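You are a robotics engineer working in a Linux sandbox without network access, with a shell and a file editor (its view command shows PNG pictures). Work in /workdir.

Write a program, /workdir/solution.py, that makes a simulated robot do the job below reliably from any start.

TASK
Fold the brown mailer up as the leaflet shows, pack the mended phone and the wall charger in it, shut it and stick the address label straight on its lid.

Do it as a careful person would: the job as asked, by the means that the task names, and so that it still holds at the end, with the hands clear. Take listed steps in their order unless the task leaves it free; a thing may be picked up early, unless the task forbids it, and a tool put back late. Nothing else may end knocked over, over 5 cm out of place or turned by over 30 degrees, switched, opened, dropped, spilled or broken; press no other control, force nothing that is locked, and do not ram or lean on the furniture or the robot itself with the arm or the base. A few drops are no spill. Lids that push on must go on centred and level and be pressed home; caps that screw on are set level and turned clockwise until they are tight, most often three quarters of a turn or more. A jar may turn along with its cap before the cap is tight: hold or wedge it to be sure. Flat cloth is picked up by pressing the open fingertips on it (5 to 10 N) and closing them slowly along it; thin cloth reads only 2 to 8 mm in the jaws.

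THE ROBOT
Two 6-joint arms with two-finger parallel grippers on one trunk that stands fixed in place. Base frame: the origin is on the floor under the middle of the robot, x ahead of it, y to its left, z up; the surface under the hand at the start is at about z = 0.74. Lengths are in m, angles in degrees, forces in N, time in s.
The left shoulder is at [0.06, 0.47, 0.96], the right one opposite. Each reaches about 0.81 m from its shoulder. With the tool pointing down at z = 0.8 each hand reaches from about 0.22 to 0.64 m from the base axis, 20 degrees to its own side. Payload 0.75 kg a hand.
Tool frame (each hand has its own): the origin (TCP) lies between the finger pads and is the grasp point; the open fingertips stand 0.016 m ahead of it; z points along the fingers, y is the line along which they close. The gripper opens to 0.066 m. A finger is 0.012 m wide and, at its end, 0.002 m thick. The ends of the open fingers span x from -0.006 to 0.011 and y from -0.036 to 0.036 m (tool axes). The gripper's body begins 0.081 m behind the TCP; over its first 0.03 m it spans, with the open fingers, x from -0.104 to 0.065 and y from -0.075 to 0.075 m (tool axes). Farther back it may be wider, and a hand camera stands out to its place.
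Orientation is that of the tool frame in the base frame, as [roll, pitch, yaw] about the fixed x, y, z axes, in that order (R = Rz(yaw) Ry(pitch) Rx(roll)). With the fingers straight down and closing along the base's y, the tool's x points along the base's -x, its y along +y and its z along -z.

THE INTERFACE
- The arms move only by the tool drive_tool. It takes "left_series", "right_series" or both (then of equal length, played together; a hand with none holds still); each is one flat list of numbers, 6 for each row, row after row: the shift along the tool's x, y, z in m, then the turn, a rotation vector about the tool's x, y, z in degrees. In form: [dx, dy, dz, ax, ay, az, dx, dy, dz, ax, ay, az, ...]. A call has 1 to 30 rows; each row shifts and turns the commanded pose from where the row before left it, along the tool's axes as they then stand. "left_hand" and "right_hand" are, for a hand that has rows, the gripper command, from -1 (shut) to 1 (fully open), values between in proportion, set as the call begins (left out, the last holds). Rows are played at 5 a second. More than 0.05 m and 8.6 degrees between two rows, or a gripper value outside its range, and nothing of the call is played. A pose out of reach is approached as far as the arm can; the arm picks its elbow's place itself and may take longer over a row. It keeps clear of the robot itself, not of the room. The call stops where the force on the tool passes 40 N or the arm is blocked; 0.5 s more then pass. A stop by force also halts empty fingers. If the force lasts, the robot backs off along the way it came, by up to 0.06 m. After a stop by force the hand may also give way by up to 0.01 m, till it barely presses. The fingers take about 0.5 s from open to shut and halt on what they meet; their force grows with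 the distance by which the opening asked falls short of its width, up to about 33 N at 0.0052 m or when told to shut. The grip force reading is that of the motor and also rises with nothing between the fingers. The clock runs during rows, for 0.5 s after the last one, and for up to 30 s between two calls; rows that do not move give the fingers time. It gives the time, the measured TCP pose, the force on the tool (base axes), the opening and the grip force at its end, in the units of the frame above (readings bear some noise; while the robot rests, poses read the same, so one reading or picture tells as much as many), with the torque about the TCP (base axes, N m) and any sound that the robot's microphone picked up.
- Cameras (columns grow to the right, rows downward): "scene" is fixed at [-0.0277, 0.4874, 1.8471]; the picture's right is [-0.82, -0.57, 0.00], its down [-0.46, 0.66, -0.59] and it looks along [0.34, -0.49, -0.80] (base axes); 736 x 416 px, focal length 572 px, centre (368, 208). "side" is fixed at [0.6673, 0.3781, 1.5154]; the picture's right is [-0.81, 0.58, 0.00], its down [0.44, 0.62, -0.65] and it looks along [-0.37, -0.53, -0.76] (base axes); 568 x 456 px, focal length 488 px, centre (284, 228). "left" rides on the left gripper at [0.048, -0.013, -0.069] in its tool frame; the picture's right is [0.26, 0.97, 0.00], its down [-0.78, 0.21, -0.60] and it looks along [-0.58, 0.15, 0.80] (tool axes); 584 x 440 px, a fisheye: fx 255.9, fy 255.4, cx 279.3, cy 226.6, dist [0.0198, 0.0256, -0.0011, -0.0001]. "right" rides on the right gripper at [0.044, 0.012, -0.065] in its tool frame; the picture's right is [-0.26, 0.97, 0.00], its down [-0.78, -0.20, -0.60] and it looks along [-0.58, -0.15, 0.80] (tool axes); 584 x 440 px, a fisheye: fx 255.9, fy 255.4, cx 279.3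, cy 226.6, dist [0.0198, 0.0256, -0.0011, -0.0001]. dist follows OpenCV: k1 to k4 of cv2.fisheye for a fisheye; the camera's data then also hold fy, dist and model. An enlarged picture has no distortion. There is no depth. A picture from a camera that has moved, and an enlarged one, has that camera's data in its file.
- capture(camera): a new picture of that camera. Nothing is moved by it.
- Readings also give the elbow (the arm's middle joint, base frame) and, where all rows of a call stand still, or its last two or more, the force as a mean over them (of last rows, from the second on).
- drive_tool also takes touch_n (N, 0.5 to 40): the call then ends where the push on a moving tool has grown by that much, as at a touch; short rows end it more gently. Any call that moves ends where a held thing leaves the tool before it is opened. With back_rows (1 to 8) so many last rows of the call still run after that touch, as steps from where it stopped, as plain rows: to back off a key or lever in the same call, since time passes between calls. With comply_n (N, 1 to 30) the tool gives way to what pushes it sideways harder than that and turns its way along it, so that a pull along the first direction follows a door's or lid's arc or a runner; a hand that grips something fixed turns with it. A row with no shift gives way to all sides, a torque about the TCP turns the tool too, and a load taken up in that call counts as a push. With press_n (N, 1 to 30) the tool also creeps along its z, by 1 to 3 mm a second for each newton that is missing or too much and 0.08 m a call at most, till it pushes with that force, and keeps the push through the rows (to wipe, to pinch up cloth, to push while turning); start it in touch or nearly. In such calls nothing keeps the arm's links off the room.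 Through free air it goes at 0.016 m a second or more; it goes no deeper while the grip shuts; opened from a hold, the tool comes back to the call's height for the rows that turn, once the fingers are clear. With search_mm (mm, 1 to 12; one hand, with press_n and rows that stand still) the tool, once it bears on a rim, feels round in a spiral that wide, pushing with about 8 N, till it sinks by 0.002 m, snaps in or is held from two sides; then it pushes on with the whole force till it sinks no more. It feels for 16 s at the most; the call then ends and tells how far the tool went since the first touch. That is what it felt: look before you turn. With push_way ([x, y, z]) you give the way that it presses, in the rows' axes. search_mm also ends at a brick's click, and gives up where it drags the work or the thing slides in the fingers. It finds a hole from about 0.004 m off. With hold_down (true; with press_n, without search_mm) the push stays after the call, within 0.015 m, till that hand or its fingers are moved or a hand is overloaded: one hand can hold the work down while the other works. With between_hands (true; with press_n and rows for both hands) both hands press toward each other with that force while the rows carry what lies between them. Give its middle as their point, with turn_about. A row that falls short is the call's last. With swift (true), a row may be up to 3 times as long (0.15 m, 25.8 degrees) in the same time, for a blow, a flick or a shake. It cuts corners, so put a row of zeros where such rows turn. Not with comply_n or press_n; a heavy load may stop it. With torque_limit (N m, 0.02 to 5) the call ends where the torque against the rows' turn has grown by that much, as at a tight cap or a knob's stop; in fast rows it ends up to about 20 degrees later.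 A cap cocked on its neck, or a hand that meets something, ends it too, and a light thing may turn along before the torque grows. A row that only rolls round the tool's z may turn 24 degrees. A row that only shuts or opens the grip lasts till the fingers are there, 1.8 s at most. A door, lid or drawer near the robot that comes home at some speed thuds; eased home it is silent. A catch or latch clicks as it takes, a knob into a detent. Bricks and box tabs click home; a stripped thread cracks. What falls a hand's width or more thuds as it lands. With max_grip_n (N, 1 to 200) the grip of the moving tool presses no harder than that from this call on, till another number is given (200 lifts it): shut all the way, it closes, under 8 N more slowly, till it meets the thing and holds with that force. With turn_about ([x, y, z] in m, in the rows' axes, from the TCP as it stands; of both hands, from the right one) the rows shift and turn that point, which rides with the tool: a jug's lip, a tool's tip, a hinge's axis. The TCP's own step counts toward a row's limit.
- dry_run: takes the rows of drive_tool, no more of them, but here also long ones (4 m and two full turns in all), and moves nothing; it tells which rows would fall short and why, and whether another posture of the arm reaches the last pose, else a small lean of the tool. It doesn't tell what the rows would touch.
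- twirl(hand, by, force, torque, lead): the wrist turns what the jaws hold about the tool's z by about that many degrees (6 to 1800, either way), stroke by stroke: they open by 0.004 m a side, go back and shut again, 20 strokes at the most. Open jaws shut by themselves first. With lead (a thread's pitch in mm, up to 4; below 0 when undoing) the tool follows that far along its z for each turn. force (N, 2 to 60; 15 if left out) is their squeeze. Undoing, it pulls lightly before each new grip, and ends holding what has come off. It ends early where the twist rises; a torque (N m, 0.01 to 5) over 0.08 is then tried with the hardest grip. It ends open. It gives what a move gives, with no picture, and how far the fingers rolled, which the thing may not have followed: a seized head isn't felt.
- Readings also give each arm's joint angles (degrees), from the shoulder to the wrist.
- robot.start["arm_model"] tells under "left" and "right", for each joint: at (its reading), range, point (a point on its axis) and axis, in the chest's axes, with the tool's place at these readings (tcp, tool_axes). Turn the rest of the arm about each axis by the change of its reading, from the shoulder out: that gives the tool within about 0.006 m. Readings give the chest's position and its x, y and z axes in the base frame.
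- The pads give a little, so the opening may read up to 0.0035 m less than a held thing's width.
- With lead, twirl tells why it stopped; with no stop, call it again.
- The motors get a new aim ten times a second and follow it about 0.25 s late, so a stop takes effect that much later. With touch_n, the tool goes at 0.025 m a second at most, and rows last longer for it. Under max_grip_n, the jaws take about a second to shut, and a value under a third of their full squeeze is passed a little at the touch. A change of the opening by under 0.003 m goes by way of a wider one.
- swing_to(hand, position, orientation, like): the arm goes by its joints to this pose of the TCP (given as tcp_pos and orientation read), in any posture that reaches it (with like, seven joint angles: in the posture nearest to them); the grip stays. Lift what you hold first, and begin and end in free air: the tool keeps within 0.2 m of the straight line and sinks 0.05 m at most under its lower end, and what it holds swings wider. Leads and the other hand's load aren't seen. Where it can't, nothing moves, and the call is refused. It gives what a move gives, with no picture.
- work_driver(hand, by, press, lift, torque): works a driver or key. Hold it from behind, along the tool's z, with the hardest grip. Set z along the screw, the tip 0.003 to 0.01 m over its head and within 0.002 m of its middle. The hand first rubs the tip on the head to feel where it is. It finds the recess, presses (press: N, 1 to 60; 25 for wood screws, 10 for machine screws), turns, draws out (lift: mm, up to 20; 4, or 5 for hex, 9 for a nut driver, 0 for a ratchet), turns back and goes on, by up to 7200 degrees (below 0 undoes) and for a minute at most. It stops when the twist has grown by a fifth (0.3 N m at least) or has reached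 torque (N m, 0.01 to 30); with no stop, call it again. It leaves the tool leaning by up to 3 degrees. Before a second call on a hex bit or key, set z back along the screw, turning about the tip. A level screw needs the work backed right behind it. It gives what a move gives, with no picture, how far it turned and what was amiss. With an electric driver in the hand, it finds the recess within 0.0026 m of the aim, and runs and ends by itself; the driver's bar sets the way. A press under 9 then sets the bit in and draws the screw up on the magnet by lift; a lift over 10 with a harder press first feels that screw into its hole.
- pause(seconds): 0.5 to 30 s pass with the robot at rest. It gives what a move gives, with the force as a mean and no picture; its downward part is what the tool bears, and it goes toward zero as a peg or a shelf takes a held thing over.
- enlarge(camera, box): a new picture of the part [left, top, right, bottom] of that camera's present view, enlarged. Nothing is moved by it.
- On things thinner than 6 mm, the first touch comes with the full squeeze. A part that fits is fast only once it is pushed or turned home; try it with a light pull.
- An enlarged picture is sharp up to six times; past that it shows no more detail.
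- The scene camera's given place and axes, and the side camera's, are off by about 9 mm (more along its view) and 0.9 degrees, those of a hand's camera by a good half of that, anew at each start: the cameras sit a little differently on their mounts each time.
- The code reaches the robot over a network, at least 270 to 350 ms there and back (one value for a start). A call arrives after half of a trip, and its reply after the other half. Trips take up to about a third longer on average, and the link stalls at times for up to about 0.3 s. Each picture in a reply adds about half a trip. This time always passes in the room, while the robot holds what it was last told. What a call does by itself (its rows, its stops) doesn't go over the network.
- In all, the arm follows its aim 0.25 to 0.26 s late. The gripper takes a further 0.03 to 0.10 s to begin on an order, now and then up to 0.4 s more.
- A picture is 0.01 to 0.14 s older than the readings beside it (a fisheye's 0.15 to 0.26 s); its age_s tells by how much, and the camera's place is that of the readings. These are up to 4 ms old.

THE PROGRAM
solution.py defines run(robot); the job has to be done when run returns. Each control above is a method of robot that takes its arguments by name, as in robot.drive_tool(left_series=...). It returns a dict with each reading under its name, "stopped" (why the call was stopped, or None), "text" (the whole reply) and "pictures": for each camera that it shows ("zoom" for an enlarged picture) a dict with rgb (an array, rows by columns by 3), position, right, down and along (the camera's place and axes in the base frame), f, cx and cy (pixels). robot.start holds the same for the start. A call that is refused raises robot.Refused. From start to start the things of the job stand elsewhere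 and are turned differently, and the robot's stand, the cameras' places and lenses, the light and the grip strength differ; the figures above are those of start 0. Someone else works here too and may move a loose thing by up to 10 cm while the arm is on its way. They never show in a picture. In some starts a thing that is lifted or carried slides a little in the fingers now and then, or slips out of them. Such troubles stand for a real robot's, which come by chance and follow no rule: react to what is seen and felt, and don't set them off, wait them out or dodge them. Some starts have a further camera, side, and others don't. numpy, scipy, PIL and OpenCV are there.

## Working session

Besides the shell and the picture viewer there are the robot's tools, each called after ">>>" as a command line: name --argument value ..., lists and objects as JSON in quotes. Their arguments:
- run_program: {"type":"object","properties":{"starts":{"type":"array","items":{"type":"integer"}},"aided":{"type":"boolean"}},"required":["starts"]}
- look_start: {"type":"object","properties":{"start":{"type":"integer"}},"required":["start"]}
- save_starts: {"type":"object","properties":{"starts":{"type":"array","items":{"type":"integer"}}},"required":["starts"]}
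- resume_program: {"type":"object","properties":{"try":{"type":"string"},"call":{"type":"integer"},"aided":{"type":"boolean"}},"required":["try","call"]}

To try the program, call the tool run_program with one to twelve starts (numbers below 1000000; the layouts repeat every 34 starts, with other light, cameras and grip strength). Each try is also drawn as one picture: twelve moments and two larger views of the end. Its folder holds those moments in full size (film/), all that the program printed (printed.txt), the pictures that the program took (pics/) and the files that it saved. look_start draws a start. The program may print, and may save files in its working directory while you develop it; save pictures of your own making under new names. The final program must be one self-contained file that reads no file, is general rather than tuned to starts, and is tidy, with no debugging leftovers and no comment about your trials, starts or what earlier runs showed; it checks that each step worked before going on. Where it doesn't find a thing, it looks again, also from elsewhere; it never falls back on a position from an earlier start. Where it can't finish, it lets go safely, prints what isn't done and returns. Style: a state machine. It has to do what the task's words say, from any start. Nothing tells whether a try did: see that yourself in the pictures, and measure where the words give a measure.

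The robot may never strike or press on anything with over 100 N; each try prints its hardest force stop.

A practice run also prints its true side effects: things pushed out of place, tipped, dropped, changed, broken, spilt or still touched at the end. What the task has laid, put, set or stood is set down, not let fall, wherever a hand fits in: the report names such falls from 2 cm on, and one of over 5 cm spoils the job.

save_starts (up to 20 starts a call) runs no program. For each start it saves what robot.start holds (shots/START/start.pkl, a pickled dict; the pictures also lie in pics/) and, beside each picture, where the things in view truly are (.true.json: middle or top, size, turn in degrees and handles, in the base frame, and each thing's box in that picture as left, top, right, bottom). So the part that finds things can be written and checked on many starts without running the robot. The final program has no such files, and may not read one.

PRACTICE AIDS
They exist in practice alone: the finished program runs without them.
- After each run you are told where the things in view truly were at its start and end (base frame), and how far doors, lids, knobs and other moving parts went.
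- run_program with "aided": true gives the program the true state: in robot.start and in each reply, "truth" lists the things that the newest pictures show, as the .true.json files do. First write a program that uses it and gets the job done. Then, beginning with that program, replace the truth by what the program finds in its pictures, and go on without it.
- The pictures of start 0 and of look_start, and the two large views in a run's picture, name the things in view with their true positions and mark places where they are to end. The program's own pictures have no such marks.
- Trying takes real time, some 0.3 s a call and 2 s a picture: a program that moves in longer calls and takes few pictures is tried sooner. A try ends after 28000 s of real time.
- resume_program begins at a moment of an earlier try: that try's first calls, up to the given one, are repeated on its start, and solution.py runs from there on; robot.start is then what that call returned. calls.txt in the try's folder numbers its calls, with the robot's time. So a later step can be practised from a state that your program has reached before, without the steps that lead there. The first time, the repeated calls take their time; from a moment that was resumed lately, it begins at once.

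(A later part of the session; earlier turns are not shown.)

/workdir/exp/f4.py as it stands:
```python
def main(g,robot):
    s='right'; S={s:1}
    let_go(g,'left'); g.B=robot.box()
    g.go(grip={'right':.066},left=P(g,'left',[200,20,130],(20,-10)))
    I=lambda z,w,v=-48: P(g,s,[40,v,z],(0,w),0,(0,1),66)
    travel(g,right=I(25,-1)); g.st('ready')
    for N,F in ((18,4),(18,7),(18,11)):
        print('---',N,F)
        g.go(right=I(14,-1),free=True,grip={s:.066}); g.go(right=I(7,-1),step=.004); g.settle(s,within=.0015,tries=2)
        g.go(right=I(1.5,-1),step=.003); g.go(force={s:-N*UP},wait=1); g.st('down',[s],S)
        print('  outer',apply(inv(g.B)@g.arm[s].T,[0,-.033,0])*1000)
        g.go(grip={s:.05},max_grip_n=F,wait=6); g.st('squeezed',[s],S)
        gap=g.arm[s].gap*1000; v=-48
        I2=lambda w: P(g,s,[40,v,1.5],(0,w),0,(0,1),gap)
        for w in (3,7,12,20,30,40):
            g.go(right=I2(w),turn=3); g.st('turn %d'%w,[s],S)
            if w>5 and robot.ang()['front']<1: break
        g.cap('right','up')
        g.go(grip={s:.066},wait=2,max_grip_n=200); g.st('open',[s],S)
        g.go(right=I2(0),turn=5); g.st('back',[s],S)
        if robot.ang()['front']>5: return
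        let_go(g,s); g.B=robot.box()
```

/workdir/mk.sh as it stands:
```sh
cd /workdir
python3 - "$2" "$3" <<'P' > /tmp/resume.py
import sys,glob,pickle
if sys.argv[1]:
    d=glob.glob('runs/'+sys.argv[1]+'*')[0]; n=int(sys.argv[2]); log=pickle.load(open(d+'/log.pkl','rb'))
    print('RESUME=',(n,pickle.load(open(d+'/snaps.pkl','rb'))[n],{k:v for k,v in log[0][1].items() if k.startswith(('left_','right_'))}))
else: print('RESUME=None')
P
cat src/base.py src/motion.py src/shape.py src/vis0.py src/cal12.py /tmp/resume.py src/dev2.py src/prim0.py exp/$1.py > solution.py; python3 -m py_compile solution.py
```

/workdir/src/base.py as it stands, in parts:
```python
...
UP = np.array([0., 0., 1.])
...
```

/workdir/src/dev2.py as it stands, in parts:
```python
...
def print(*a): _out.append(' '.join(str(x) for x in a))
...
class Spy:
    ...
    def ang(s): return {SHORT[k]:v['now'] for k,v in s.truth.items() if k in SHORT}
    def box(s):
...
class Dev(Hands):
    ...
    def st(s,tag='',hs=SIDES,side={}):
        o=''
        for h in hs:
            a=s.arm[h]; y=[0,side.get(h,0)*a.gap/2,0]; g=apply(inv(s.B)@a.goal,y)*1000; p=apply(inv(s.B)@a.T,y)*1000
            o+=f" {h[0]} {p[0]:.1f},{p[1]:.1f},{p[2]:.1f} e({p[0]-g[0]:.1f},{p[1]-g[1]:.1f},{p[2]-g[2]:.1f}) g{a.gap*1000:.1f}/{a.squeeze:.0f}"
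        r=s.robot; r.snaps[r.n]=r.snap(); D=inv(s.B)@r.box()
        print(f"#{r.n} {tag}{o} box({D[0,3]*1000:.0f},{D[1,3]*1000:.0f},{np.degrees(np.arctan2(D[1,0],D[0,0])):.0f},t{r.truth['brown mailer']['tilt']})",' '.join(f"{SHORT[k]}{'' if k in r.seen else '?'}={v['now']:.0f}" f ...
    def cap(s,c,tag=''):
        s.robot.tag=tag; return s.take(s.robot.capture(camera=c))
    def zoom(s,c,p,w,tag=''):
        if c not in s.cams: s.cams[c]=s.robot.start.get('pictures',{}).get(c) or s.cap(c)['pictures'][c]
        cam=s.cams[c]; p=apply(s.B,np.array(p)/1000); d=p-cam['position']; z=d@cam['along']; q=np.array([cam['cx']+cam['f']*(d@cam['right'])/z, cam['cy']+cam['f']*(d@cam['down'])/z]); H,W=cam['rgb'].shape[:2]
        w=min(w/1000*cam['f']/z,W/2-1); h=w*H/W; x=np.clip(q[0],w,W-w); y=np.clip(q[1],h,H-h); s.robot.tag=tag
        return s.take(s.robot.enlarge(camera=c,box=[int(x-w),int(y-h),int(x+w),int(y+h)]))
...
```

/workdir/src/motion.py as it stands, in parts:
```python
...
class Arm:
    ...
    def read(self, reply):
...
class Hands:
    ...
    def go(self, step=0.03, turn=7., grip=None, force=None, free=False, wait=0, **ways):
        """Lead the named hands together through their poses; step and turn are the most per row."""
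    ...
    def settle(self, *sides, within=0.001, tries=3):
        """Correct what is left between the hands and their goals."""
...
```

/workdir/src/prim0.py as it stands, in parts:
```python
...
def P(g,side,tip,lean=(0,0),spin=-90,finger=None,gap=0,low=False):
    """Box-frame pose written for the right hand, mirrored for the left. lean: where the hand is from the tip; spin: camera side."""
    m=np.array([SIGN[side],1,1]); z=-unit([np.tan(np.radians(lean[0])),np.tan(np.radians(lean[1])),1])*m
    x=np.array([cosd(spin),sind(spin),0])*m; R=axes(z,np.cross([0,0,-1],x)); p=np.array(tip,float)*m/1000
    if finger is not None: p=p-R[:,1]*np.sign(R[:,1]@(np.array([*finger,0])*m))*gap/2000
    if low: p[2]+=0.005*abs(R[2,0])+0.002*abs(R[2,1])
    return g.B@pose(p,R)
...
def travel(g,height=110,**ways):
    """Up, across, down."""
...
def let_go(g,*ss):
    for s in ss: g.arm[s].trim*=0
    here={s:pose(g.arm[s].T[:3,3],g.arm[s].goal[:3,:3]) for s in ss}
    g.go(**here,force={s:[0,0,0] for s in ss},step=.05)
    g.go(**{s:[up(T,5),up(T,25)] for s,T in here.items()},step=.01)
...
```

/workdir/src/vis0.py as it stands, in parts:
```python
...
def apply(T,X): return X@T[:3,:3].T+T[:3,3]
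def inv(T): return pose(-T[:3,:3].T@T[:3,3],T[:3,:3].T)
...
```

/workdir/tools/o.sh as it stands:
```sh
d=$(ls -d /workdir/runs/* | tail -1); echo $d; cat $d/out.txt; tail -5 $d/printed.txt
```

```bash
cd /workdir; sh tools/o.sh
```

```text
/workdir/runs/022_start12
#28 ready l -201.5,20.9,129.1 e(-1.5,0.9,-0.9) g0.0/25 r 41.1,-81.1,25.0 e(1.1,-0.1,0.5) g66.0/0 box(0,0,0,t0) 
--- 18 4
#34 down r 37.9,-113.3,0.2 e(-2.1,0.7,-0.1) g66.0/0 box(0,0,0,t0) 
  outer [ 38.2731 -47.3171   1.4058]
#35 squeezed r 37.9,-110.4,0.1 e(-2.1,1.8,-0.2) g62.4/4 box(-0,-1,-0,t0) 
#36 turn 3 r 38.9,-100.7,3.9 e(-1.1,4.2,-0.6) g51.7/1 box(0,-2,-0,t0) 
#37 turn 7 r 38.9,-100.0,6.9 e(-1.1,3.9,-1.5) g50.1/0 box(0,-3,-0,t0) 
#39 open r 38.6,-112.1,9.5 e(-1.4,-0.7,0.3) g65.2/0 box(-0,0,-0,t0) 
#40 back r 38.3,-113.8,2.1 e(-1.7,-1.6,0.6) g66.0/0 box(0,-0,-0,t0) 
--- 18 7
#47 down r 38.9,-112.9,0.7 e(-1.1,1.1,0.4) g65.9/0 box(0,0,-0,t0) 
  outer [ 39.4468 -46.9182   1.2506]
#48 squeezed r 38.7,-109.5,0.7 e(-1.3,2.7,0.4) g62.3/8 box(-0,0,-0,t0) 
#49 turn 3 r 39.2,-98.1,3.8 e(-0.8,6.0,-0.7) g50.0/1 box(-0,-0,-0,t0) 
#50 turn 7 r 39.4,-97.4,6.9 e(-0.6,6.1,-1.4) g49.6/0 box(-0,-0,-0,t0) 
#52 open r 38.8,-109.2,9.2 e(-1.2,1.9,-0.1) g64.7/0 box(-1,2,0,t0) 
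#53 back r 38.3,-111.2,1.9 e(-1.7,0.9,0.4) g66.0/1 box(-1,2,-0,t0) 
--- 18 11
#59 down r 40.4,-113.0,0.1 e(0.4,0.7,-0.3) g65.4/0 box(0,0,-0,t0) 
  outer [ 40.6965 -47.2956   1.2886]
#60 squeezed r 40.2,-110.1,0.3 e(0.2,1.7,-0.1) g61.6/9 box(-0,-1,-0,t0) 
#61 turn 3 r 40.5,-98.6,3.8 e(0.5,5.1,-0.6) g49.9/0 box(-0,-1,-0,t0) 
#62 turn 7 r 40.6,-98.1,6.8 e(0.6,5.1,-1.5) g49.7/0 box(-0,-1,-0,t0) 
#64 open r 40.0,-109.7,9.2 e(0.0,0.9,0.0) g64.7/0 box(-1,2,0,t0) 
#65 back r 39.4,-111.3,1.9 e(-0.6,0.4,0.4) g65.8/1 box(-1,2,-0,t0) 
```

```bash
cd /workdir; python3 - <<'P'
s=open('exp/f4.py').read()
s=s.replace("""    let_go(g,'left'); g.B=robot.box()
    g.go(grip={'right':.066},left=P(g,'left',[200,20,130],(20,-10)))
""","").replace("    travel(g,right=I(25,-1)); g.st('ready')\n","")
s=s.replace("for N,F in ((18,4),(18,7),(18,11)):","for N,F,t in ((22,8,-3.5),(22,8,-5.5),(22,12,-4.5)):").replace(",-1),",",t),").replace("for w in (3,7,12,20,30,40):","for w in (t+2,t+4,3,7,12,20,30,40):").replace("if w>5 and robot.ang()['front']<1: break","if g.arm[s].gap<.053: break").replace("g.cap('right','up')","")
open('exp/f4.py','w').write(s)
P
sh mk.sh f4 022 28
```

```text
(no output)
```

>>> resume_program --try "runs/022_start12" --call 28 --aided true

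```text
start 12: the program ran to its end; ended at 66 s after 14 calls; force stops 1, the hardest at 40 N; side effects: none; picture: runs/023_start12/film.png
truly, at the start (base frame, m): brown mailer middle [0.332, -0.066, 0.741], turned -85.0 degrees; mended phone middle [0.288, -0.341, 0.748], turned -37.0 degrees; brown mailer inside top [0.336, -0.066, 0.743], turned -85.0 degrees; wall charger middle [0.555, -0.262, 0.749], turned -54.0 degrees; address label middle [0.515, 0.187, 0.815], turned -56.0 degrees; brown mailer left outer wall middle [0.321, 0.051, 0.741], turned to -0.0 degrees (shut 90.0, open 0.0); brown mailer left wall top middle [0.318, 0.084, 0.741], turned to -0.0 degrees (shut 90.0, open 0.0); brown mailer left back ear middle [0.401, 0.048, 0.741], turned to 0.0 degrees (shut 90.0, open 0.0); brown mailer left inner wall middle [0.315, 0.116, 0.741], turned to -0.0 degrees (shut 90.0, open 0.0); brown mailer left front ear middle [0.243, 0.034, 0.741], turned to -0.0 degrees (shut 90.0, open 0.0); brown mailer left lid wing middle [0.483, 0.046, 0.741], turned to 0.0 degrees (shut 90.0, open 0.0); brown mailer back wall middle [0.412, -0.059, 0.741], turned to -0.0 degrees (shut 90.0, open 0.0); brown mailer front wall middle [0.251, -0.073, 0.741], turned to 0.0 degrees (shut 90.0, open 0.0); brown mailer right inner wall middle [0.348, -0.248, 0.741], turned to -0.0 degrees (shut 90.0, open 0.0); brown mailer right wall top middle [0.345, -0.217, 0.741], turned to -0.0 degrees (shut 90.0, open 0.0); brown mailer right outer wall middle [0.342, -0.184, 0.741], turned to -0.0 degrees (shut 90.0, open 0.0)
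truly, at the end (base frame, m): brown mailer middle [0.359, -0.028, 0.741], turned -89.0 degrees; mended phone middle [0.288, -0.341, 0.748], turned -37.0 degrees; brown mailer inside top [0.363, -0.028, 0.743], turned -89.0 degrees; wall charger middle [0.555, -0.262, 0.749], turned -54.0 degrees; address label middle [0.515, 0.187, 0.815], turned -56.0 degrees; brown mailer front wall middle [0.278, -0.029, 0.742], turned to 0.5 degrees (shut 90.0, open 0.0); brown mailer right front ear middle [0.281, -0.137, 0.742], turned to 0.1 degrees (shut 90.0, open 0.0); brown mailer right outer wall middle [0.36, -0.146, 0.742], turned to 0.7 degrees (shut 90.0, open 0.0); brown mailer right wall top middle [0.361, -0.179, 0.742], turned to 0.3 degrees (shut 90.0, open 0.0); brown mailer left inner wall middle [0.357, 0.154, 0.742], turned to -0.1 degrees (shut 90.0, open 0.0); brown mailer left front ear middle [0.278, 0.078, 0.742], turned to 0.1 degrees (shut 90.0, open 0.0); brown mailer left wall top middle [0.357, 0.122, 0.742], turned to 0.1 degrees (shut 90.0, open 0.0); brown mailer back wall middle [0.44, -0.027, 0.742], turned to 0.0 degrees (shut 90.0, open 0.0); brown mailer right inner wall middle [0.361, -0.211, 0.743], turned to 0.0 degrees (shut 90.0, open 0.0); brown mailer right back ear middle [0.44, -0.135, 0.742], turned to 0.1 degrees (shut 90.0, open 0.0); brown mailer left outer wall middle [0.357, 0.09, 0.742], turned to 0.3 degrees (shut 90.0, open 0.0)
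truly, parts that move: brown mailer left outer wall turns from 90 (shut) to 0 (open) degrees: -0 at the start, -0 to 0.4 on the way, 0.3 at the end; brown mailer left wall top turns from 90 (shut) to 0 (open) degrees: -0 at the start, -0 to 0.2 on the way, 0.1 at the end; brown mailer left back ear turns from 90 (shut) to 0 (open) degrees: 0 at the start, 0 to 0 on the way, 0 at the end; brown mailer left inner wall turns from 90 (shut) to 0 (open) degrees: -0 at the start, -0.1 to -0 on the way, -0.1 at the end; brown mailer left front ear turns from 90 (shut) to 0 (open) degrees: -0 at the start, -0 to 0.1 on the way, 0.1 at the end; brown mailer left lid wing turns from 90 (shut) to 0 (open) degrees: 0 at the start, 0 to 0 on the way, 0 at the end; brown mailer back wall turns from 90 (shut) to 0 (open) degrees: -0 at the start, -0 to 0.1 on the way, 0 at the end; brown mailer front wall turns from 90 (shut) to 0 (open) degrees: 0 at the start, 0 to 14 on the way, 0.5 at the end
```

```bash
cd /workdir; sh tools/o.sh
```

```text
/workdir/runs/023_start12
--- 22 8
#33 down r 40.3,-113.3,-1.5 e(0.3,0.4,1.0) g65.6/0 box(0,0,0,t0) 
  outer [ 42.0717 -47.5469   1.3749]
#34 squeezed r 40.0,-111.2,-1.5 e(0.0,0.8,0.9) g62.2/8 box(-0,-1,0,t0) 
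#35 turn -1 r 40.1,-111.1,0.6 e(0.1,-0.9,0.8) g62.2/8 box(-0,-1,0,t0) front=2
#36 turn 0 r 40.2,-111.1,2.5 e(0.2,-0.9,0.4) g62.2/7 box(-0,-1,-0,t0) front=4
#37 turn 3 r 40.3,-110.9,4.9 e(0.3,-1.1,0.1) g61.6/8 box(-0,-1,-0,t0) front=6
#38 turn 7 r 40.7,-110.0,8.8 e(0.7,-0.8,-0.2) g61.3/6 box(-0,-1,-0,t0) front=10
#39 turn 12 r 41.4,-109.3,13.3 e(1.4,-0.8,-1.1) g61.5/6 box(-0,-1,0,t0) front=14
#40 turn 20 r 43.1,-97.4,17.1 e(3.1,3.6,-3.7) g50.7/0 box(-0,-1,0,t0) 
Traceback (most recent call last):
  File "solution.py", line 542, in run
    try: main(g,robot)
         ~~~~^^^^^^^^^
  File "solution.py", line 605, in main
    g.go(grip={s:.066},wait=2,max_grip_n=200); g.st('open',[s],S)
    ~~~~^^^^^^^^^^^^^^^^^^^^^^^^^^^^^^^^^^^^^
  File "solution.py", line 236, in go
    return self.play(commands, wait, options)
           ~~~~~~~~~^^^^^^^^^^^^^^^^^^^^^^^^^
  File "solution.py", line 263, in play
    raise Trouble(reply['stopped'] or short[0])
<run_path>.Trouble: stopped in row 1 (right hand): the force on the tool passed its limit at 40 N (the readings are from after the stop); the commanded pose is now the measured one
```

```bash
cd /workdir
cat > exp/f4.py <<'P'
def main(g,robot):
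    s='right'; S={s:1}; V=g.B[:3,1]
    I=lambda z,w,v=-48: P(g,s,[40,v,z],(0,w),0,(0,1),66)
    for N,F,t,A in ((17,12,-3.5,0),(17,12,-3.5,4),(17,16,-3.5,4)):
        print('---',N,F,A)
        g.go(right=I(14,t),free=True,grip={s:.066}); g.go(right=I(7,t),step=.004); g.settle(s,within=.0015,tries=2)
        g.go(right=I(1.5,t),step=.003); r=g.go(force={s:-N*UP},wait=1); g.st('down',[s],S)
        print('  inner',apply(inv(g.B)@g.arm[s].T,[0,-.033,0])*1000,r['right_force'])
        g.go(grip={s:.05},max_grip_n=F,wait=6,force={s:-N*UP+A*V}); g.st('squeezed',[s],S)
        gap=g.arm[s].gap*1000; v=-48
        I2=lambda w: P(g,s,[40,v,1.5],(0,w),0,(0,1),gap)
        for w in (0,6,12,16,20,25,32,40):
            r=g.go(right=I2(w),turn=3); g.st('turn %d'%w,[s],S); print('      inner',apply(inv(g.B)@g.arm[s].T,[0,-g.arm[s].gap/2,0])*1000,r['right_force'])
            if g.arm[s].gap<.053: break
        g.go(grip={s:.066},wait=2,max_grip_n=200,force={s:-3*UP}); g.st('open',[s],S)
        g.go(right=I2(0),turn=5); g.st('back',[s],S)
        if robot.ang()['front']>5: return
        let_go(g,s); g.B=robot.box()
P
sh mk.sh f4 022 28
```

```text
(no output)
```

>>> resume_program --try "runs/022_start12" --call 28 --aided true

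```text
start 12: the program ran to its end; ended at 73 s after 15 calls; force stops 0; side effects: none; picture: runs/024_start12/film.png
truly, at the start (base frame, m): brown mailer middle [0.332, -0.066, 0.741], turned -85.0 degrees; mended phone middle [0.288, -0.341, 0.748], turned -37.0 degrees; brown mailer inside top [0.336, -0.066, 0.743], turned -85.0 degrees; wall charger middle [0.555, -0.262, 0.749], turned -54.0 degrees; address label middle [0.515, 0.187, 0.815], turned -56.0 degrees; brown mailer left outer wall middle [0.321, 0.051, 0.741], turned to -0.0 degrees (shut 90.0, open 0.0); brown mailer left wall top middle [0.318, 0.084, 0.741], turned to -0.0 degrees (shut 90.0, open 0.0); brown mailer left back ear middle [0.401, 0.048, 0.741], turned to 0.0 degrees (shut 90.0, open 0.0); brown mailer left inner wall middle [0.315, 0.116, 0.741], turned to -0.0 degrees (shut 90.0, open 0.0); brown mailer left front ear middle [0.243, 0.034, 0.741], turned to -0.0 degrees (shut 90.0, open 0.0); brown mailer left lid wing middle [0.483, 0.046, 0.741], turned to 0.0 degrees (shut 90.0, open 0.0); brown mailer back wall middle [0.412, -0.059, 0.741], turned to -0.0 degrees (shut 90.0, open 0.0); brown mailer front wall middle [0.251, -0.073, 0.741], turned to 0.0 degrees (shut 90.0, open 0.0); brown mailer right inner wall middle [0.348, -0.248, 0.741], turned to -0.0 degrees (shut 90.0, open 0.0); brown mailer right wall top middle [0.345, -0.217, 0.741], turned to -0.0 degrees (shut 90.0, open 0.0); brown mailer right outer wall middle [0.342, -0.184, 0.741], turned to -0.0 degrees (shut 90.0, open 0.0)
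truly, at the end (base frame, m): brown mailer middle [0.363, -0.025, 0.742], turned -87.0 degrees; mended phone middle [0.288, -0.341, 0.748], turned -37.0 degrees; brown mailer inside top [0.367, -0.025, 0.743], turned -87.0 degrees; wall charger middle [0.555, -0.262, 0.749], turned -54.0 degrees; address label middle [0.515, 0.187, 0.815], turned -56.0 degrees; brown mailer front wall middle [0.284, -0.029, 0.749], turned to 14.9 degrees (shut 90.0, open 0.0); brown mailer right front ear middle [0.29, -0.136, 0.749], turned to 0.0 degrees (shut 90.0, open 0.0); brown mailer right outer wall middle [0.369, -0.143, 0.742], turned to 0.0 degrees (shut 90.0, open 0.0); brown mailer right wall top middle [0.371, -0.176, 0.742], turned to 0.3 degrees (shut 90.0, open 0.0); brown mailer left front ear middle [0.28, 0.078, 0.749], turned to 0.0 degrees (shut 90.0, open 0.0); brown mailer left inner wall middle [0.354, 0.158, 0.742], turned to -0.0 degrees (shut 90.0, open 0.0); brown mailer left wall top middle [0.356, 0.126, 0.742], turned to 0.1 degrees (shut 90.0, open 0.0); brown mailer right inner wall middle [0.372, -0.208, 0.742], turned to -0.0 degrees (shut 90.0, open 0.0); brown mailer back wall middle [0.445, -0.021, 0.742], turned to -0.0 degrees (shut 90.0, open 0.0); brown mailer left outer wall middle [0.358, 0.093, 0.742], turned to 0.0 degrees (shut 90.0, open 0.0); brown mailer right back ear middle [0.448, -0.128, 0.742], turned to 0.1 degrees (shut 90.0, open 0.0)
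truly, parts that move: brown mailer left outer wall turns from 90 (shut) to 0 (open) degrees: -0 at the start, -0 to 0.4 on the way, 0 at the end; brown mailer left wall top turns from 90 (shut) to 0 (open) degrees: -0 at the start, -0 to 0.2 on the way, 0.1 at the end; brown mailer left back ear turns from 90 (shut) to 0 (open) degrees: 0 at the start, 0 to 0 on the way, 0 at the end; brown mailer left inner wall turns from 90 (shut) to 0 (open) degrees: -0 at the start, -0 to -0 on the way, -0 at the end; brown mailer left front ear turns from 90 (shut) to 0 (open) degrees: -0 at the start, -0 to -0 on the way, 0 at the end; brown mailer left lid wing turns from 90 (shut) to 0 (open) degrees: 0 at the start, 0 to 0 on the way, 0 at the end; brown mailer back wall turns from 90 (shut) to 0 (open) degrees: -0 at the start, -0 to -0 on the way, -0 at the end; brown mailer front wall turns from 90 (shut) to 0 (open) degrees: 0 at the start, 0 to 39 on the way, 14.9 at the end
```

```bash
cd /workdir; sh tools/o.sh
```

```text
/workdir/runs/024_start12
--- 17 12 0
#32 down r 41.0,-114.2,-1.6 e(1.0,-0.8,0.9) g65.1/0 box(0,0,0,t0) 
  inner [ 42.1576 -48.7538   1.5735] [3.2, -0.2, 20.6]
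#33 squeezed r 41.0,-111.7,-1.5 e(1.0,-1.2,0.8) g59.1/10 box(-0,-2,-0,t0) 
#34 turn 0 r 41.0,-111.5,2.2 e(1.0,-4.5,0.7) g58.8/10 box(-0,-2,-0,t0) front=4
      inner [ 42.0488 -52.6783   1.1446] [-7.1, -9.9, 22.8]
#35 turn 6 r 40.7,-110.7,8.1 e(0.7,-4.0,0.4) g58.8/10 box(-1,-2,0,t0) front=10
      inner [ 41.353  -52.253    1.4361] [-7.7, -8.4, 21.9]
#36 turn 12 r 41.0,-108.8,13.4 e(1.0,-3.3,-0.3) g58.5/10 box(-2,-1,1,t0) front=14
      inner [ 40.9658 -51.5045   1.8042] [-5.8, -4.1, 20.9]
#37 turn 16 r 41.3,-107.1,17.0 e(1.3,-2.6,-0.7) g58.4/10 box(-2,-1,1,t0) front=18
      inner [ 40.8875 -50.7459   1.699 ] [-10.0, -9.0, 24.0]
#38 turn 20 r 41.6,-104.8,20.2 e(1.6,-1.7,-1.3) g58.1/10 box(-3,-0,1,t0) front=22
      inner [ 40.6112 -49.6741   1.8239] [-10.0, -8.2, 24.8]
#39 turn 25 r 41.6,-102.4,24.8 e(1.6,-1.5,-1.4) g57.7/10 box(-3,0,2,t0) front=26
      inner [ 40.3121 -49.2632   2.3498] [-10.4, -7.3, 24.1]
#40 turn 32 r 41.9,-98.7,30.5 e(1.9,-1.1,-2.0) g57.8/10 box(-4,1,2,t0) front=32
      inner [ 40.3729 -48.1999   2.2899] [-11.7, -8.6, 26.9]
#41 turn 40 r 41.6,-94.2,36.2 e(1.6,-1.6,-2.8) g57.4/10 box(-4,1,2,t0) front=39
      inner [ 40.0094 -47.7216   2.5394] [-10.1, -4.2, 28.7]
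#42 open r 39.8,-96.4,44.2 e(-0.2,-0.8,2.8) g65.2/0 box(-4,3,2,t0) front=15
#43 back r 39.7,-110.4,1.6 e(-0.3,0.2,0.1) g66.0/0 box(-4,4,2,t0) front=15
```

```bash
cd /workdir
cat > exp/f4.py <<'P'
def main(g,robot):
    s='right'; S={s:1}; V=g.B[:3,1]; N=17; t=-3.5
    I=lambda z,w,v=-48,gap=66: P(g,s,[40,v,z],(0,w),0,(0,1),gap)
    g.go(right=I(14,t),free=True,grip={s:.066}); g.go(right=I(7,t),step=.004); g.settle(s,within=.0015,tries=2)
    g.go(right=I(1.5,t),step=.003); r=g.go(force={s:-N*UP},wait=1); g.st('down',[s],S)
    g.go(grip={s:.05},max_grip_n=12,wait=6); g.st('squeezed',[s],S)
    gap=g.arm[s].gap*1000
    g.go(right=[I(1.5,w,-51.5,gap) for w in range(0,25,4)],turn=4); g.st('turn',[s],S)
    r=g.go(right=[I(1.5,w,-51.5,gap) for w in range(28,54,5)],turn=5,force={s:-12*UP}); g.st('turn',[s],S); print(r['right_force']); g.cap('right','up'); g.zoom('side',[0,-50,30],200)
    for k in range(2):
        g.go(grip={s:.066},wait=1,max_grip_n=200,force={s:-10*UP},right=I(1.5,52,-51.5)); g.st('open',[s],S)
        g.go(right=[I(1.5,w,-51.5) for w in range(45,-1,-5)],turn=6); g.st('back',[s],S); print('      inner',apply(inv(g.B)@g.arm[s].T,[0,-g.arm[s].gap/2,0])*1000)
        g.go(grip={s:.045},max_grip_n=6,wait=6,right=I(1.5,0,-51.5,54)); g.st('squeezed',[s],S); g.cap('right','sq')
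        gap=g.arm[s].gap*1000
        if gap<48: break
        g.go(right=[I(1.5,w,-51.5,gap) for w in range(5,51,5)],turn=5); g.st('turn',[s],S)
    for gap in (35,25,15,3):
        g.go(grip={s:gap/1000},max_grip_n=6,wait=2,right=I(1.5,0,-51.5,gap)); g.st('close',[s],S)
    g.zoom('side',[0,-50,30],200); g.cap('right','sq')
P
sh mk.sh f4 022 28
```

```text
(no output)
```

>>> resume_program --try "runs/022_start12" --call 28 --aided true

```text
start 12: the program ran to its end; ended at 81 s after 21 calls; force stops 0; side effects: rp mailer front is still touched; picture: runs/025_start12/film.png
truly, at the start (base frame, m): brown mailer middle [0.332, -0.066, 0.741], turned -85.0 degrees; mended phone middle [0.288, -0.341, 0.748], turned -37.0 degrees; brown mailer inside top [0.336, -0.066, 0.743], turned -85.0 degrees; wall charger middle [0.555, -0.262, 0.749], turned -54.0 degrees; address label middle [0.515, 0.187, 0.815], turned -56.0 degrees; brown mailer left outer wall middle [0.321, 0.051, 0.741], turned to -0.0 degrees (shut 90.0, open 0.0); brown mailer left wall top middle [0.318, 0.084, 0.741], turned to -0.0 degrees (shut 90.0, open 0.0); brown mailer left back ear middle [0.401, 0.048, 0.741], turned to 0.0 degrees (shut 90.0, open 0.0); brown mailer left inner wall middle [0.315, 0.116, 0.741], turned to -0.0 degrees (shut 90.0, open 0.0); brown mailer left front ear middle [0.243, 0.034, 0.741], turned to -0.0 degrees (shut 90.0, open 0.0); brown mailer left lid wing middle [0.483, 0.046, 0.741], turned to 0.0 degrees (shut 90.0, open 0.0); brown mailer back wall middle [0.412, -0.059, 0.741], turned to -0.0 degrees (shut 90.0, open 0.0); brown mailer front wall middle [0.251, -0.073, 0.741], turned to 0.0 degrees (shut 90.0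, open 0.0); brown mailer right inner wall middle [0.348, -0.248, 0.741], turned to -0.0 degrees (shut 90.0, open 0.0); brown mailer right wall top middle [0.345, -0.217, 0.741], turned to -0.0 degrees (shut 90.0, open 0.0); brown mailer right outer wall middle [0.342, -0.184, 0.741], turned to -0.0 degrees (shut 90.0, open 0.0)
truly, at the end (base frame, m): brown mailer middle [0.357, -0.028, 0.742], turned -90.0 degrees; mended phone middle [0.288, -0.341, 0.748], turned -37.0 degrees; brown mailer inside top [0.361, -0.028, 0.743], turned -90.0 degrees; wall charger middle [0.555, -0.262, 0.749], turned -54.0 degrees; address label middle [0.515, 0.187, 0.815], turned -56.0 degrees; brown mailer front wall middle [0.291, -0.029, 0.767], turned to 58.6 degrees (shut 90.0, open 0.0); brown mailer right front ear middle [0.292, -0.136, 0.766], turned to 0.0 degrees (shut 90.0, open 0.0); brown mailer right outer wall middle [0.358, -0.146, 0.742], turned to 0.1 degrees (shut 90.0, open 0.0); brown mailer right wall top middle [0.359, -0.179, 0.742], turned to 0.2 degrees (shut 90.0, open 0.0); brown mailer left front ear middle [0.29, 0.079, 0.766], turned to 0.0 degrees (shut 90.0, open 0.0); brown mailer left inner wall middle [0.356, 0.155, 0.742], turned to -0.0 degrees (shut 90.0, open 0.0); brown mailer back wall middle [0.438, -0.028, 0.742], turned to 0.1 degrees (shut 90.0, open 0.0); brown mailer left wall top middle [0.356, 0.123, 0.742], turned to 0.1 degrees (shut 90.0, open 0.0); brown mailer right inner wall middle [0.359, -0.211, 0.742], turned to -0.0 degrees (shut 90.0, open 0.0); brown mailer right back ear middle [0.438, -0.135, 0.742], turned to 0.1 degrees (shut 90.0, open 0.0); brown mailer left outer wall middle [0.356, 0.09, 0.742], turned to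 0.0 degrees (shut 90.0, open 0.0)
truly, parts that move: brown mailer left outer wall turns from 90 (shut) to 0 (open) degrees: -0 at the start, -0 to 0.4 on the way, 0 at the end; brown mailer left wall top turns from 90 (shut) to 0 (open) degrees: -0 at the start, -0 to 0.2 on the way, 0.1 at the end; brown mailer left back ear turns from 90 (shut) to 0 (open) degrees: 0 at the start, 0 to 0 on the way, 0 at the end; brown mailer left inner wall turns from 90 (shut) to 0 (open) degrees: -0 at the start, -0 to -0 on the way, -0 at the end; brown mailer left front ear turns from 90 (shut) to 0 (open) degrees: -0 at the start, -0 to -0 on the way, 0 at the end; brown mailer left lid wing turns from 90 (shut) to 0 (open) degrees: 0 at the start, 0 to 0 on the way, 0 at the end; brown mailer back wall turns from 90 (shut) to 0 (open) degrees: -0 at the start, -0 to 0.1 on the way, 0.1 at the end; brown mailer front wall turns from 90 (shut) to 0 (open) degrees: 0 at the start, 0 to 71.1 on the way, 58.6 at the end
```

```bash
cd /workdir; sh tools/o.sh; python3 tools/mont.py - : 3 520
```

```text
/workdir/runs/025_start12
#32 down r 40.8,-114.8,-1.6 e(0.8,-1.2,0.9) g65.5/0 box(0,0,0,t0) 
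#33 squeezed r 40.9,-112.2,-1.5 e(0.9,-1.6,0.8) g59.5/10 box(-0,-2,-0,t0) 
#34 turn r 41.9,-104.2,23.4 e(1.9,1.0,-2.0) g58.1/10 box(-2,-1,1,t0) front=25
#35 turn r 41.3,-87.2,45.5 e(1.3,-1.0,-2.0) g55.7/10 box(-2,-0,1,t0) front=51 outerR=1
[-11.1, -8.0, 24.6]
#38 open r 40.9,-92.7,50.6 e(0.9,-1.3,-2.1) g63.9/0 box(-2,0,1,t0) front=23 outerR=1
#39 back r 40.3,-116.7,1.8 e(0.3,0.7,0.3) g65.7/1 box(-2,0,1,t0) front=23 outerR=1
      inner [ 40.6065 -50.9839   1.4785]
#40 squeezed r 40.8,-104.9,1.5 e(0.8,-0.2,-0.0) g52.4/7 box(-3,-2,1,t0) front=24
#42 turn r 40.8,-85.6,39.9 e(0.8,-1.0,-1.0) g50.5/4 box(-3,-2,1,t0) front=71
#43 open r 39.1,-90.1,50.7 e(-0.9,1.3,-1.9) g63.7/0 box(-3,-2,1,t0) front=34
#44 back r 41.1,-117.6,1.8 e(1.1,-0.1,0.3) g66.0/0 box(-0,-3,1,t0) front=34
      inner [ 41.4623 -51.5833   1.1384]
#45 squeezed r 41.1,-100.6,1.4 e(1.1,1.0,-0.1) g46.1/2 box(-0,-6,1,t0) front=38
#47 close r 40.7,-88.8,1.5 e(0.7,-2.9,0.0) g33.8/2 box(-1,-5,1,t0) front=52
Traceback (most recent call last):
  File "solution.py", line 542, in run
    try: main(g,robot)
         ~~~~^^^^^^^^^
  File "solution.py", line 607, in main
    g.go(grip={s:gap/1000},max_grip_n=6,wait=2,right=I(1.5,0,-51.5,gap)); g.st('close',[s],S)
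    ~~~~^^^^^^^^^^^^^^^^^^^^^^^^^^^^^^^^^^^^^^^^^^^^^^^^^^^^^^^^^^^^^^^^
  File "solution.py", line 236, in go
    return self.play(commands, wait, options)
           ~~~~~~~~~^^^^^^^^^^^^^^^^^^^^^^^^^
  File "solution.py", line 263, in play
    raise Trouble(reply['stopped'] or short[0])
<run_path>.Trouble: stopped in row 3 (right hand): the held thing left the tool; the commanded pose is now the measured one

4
```

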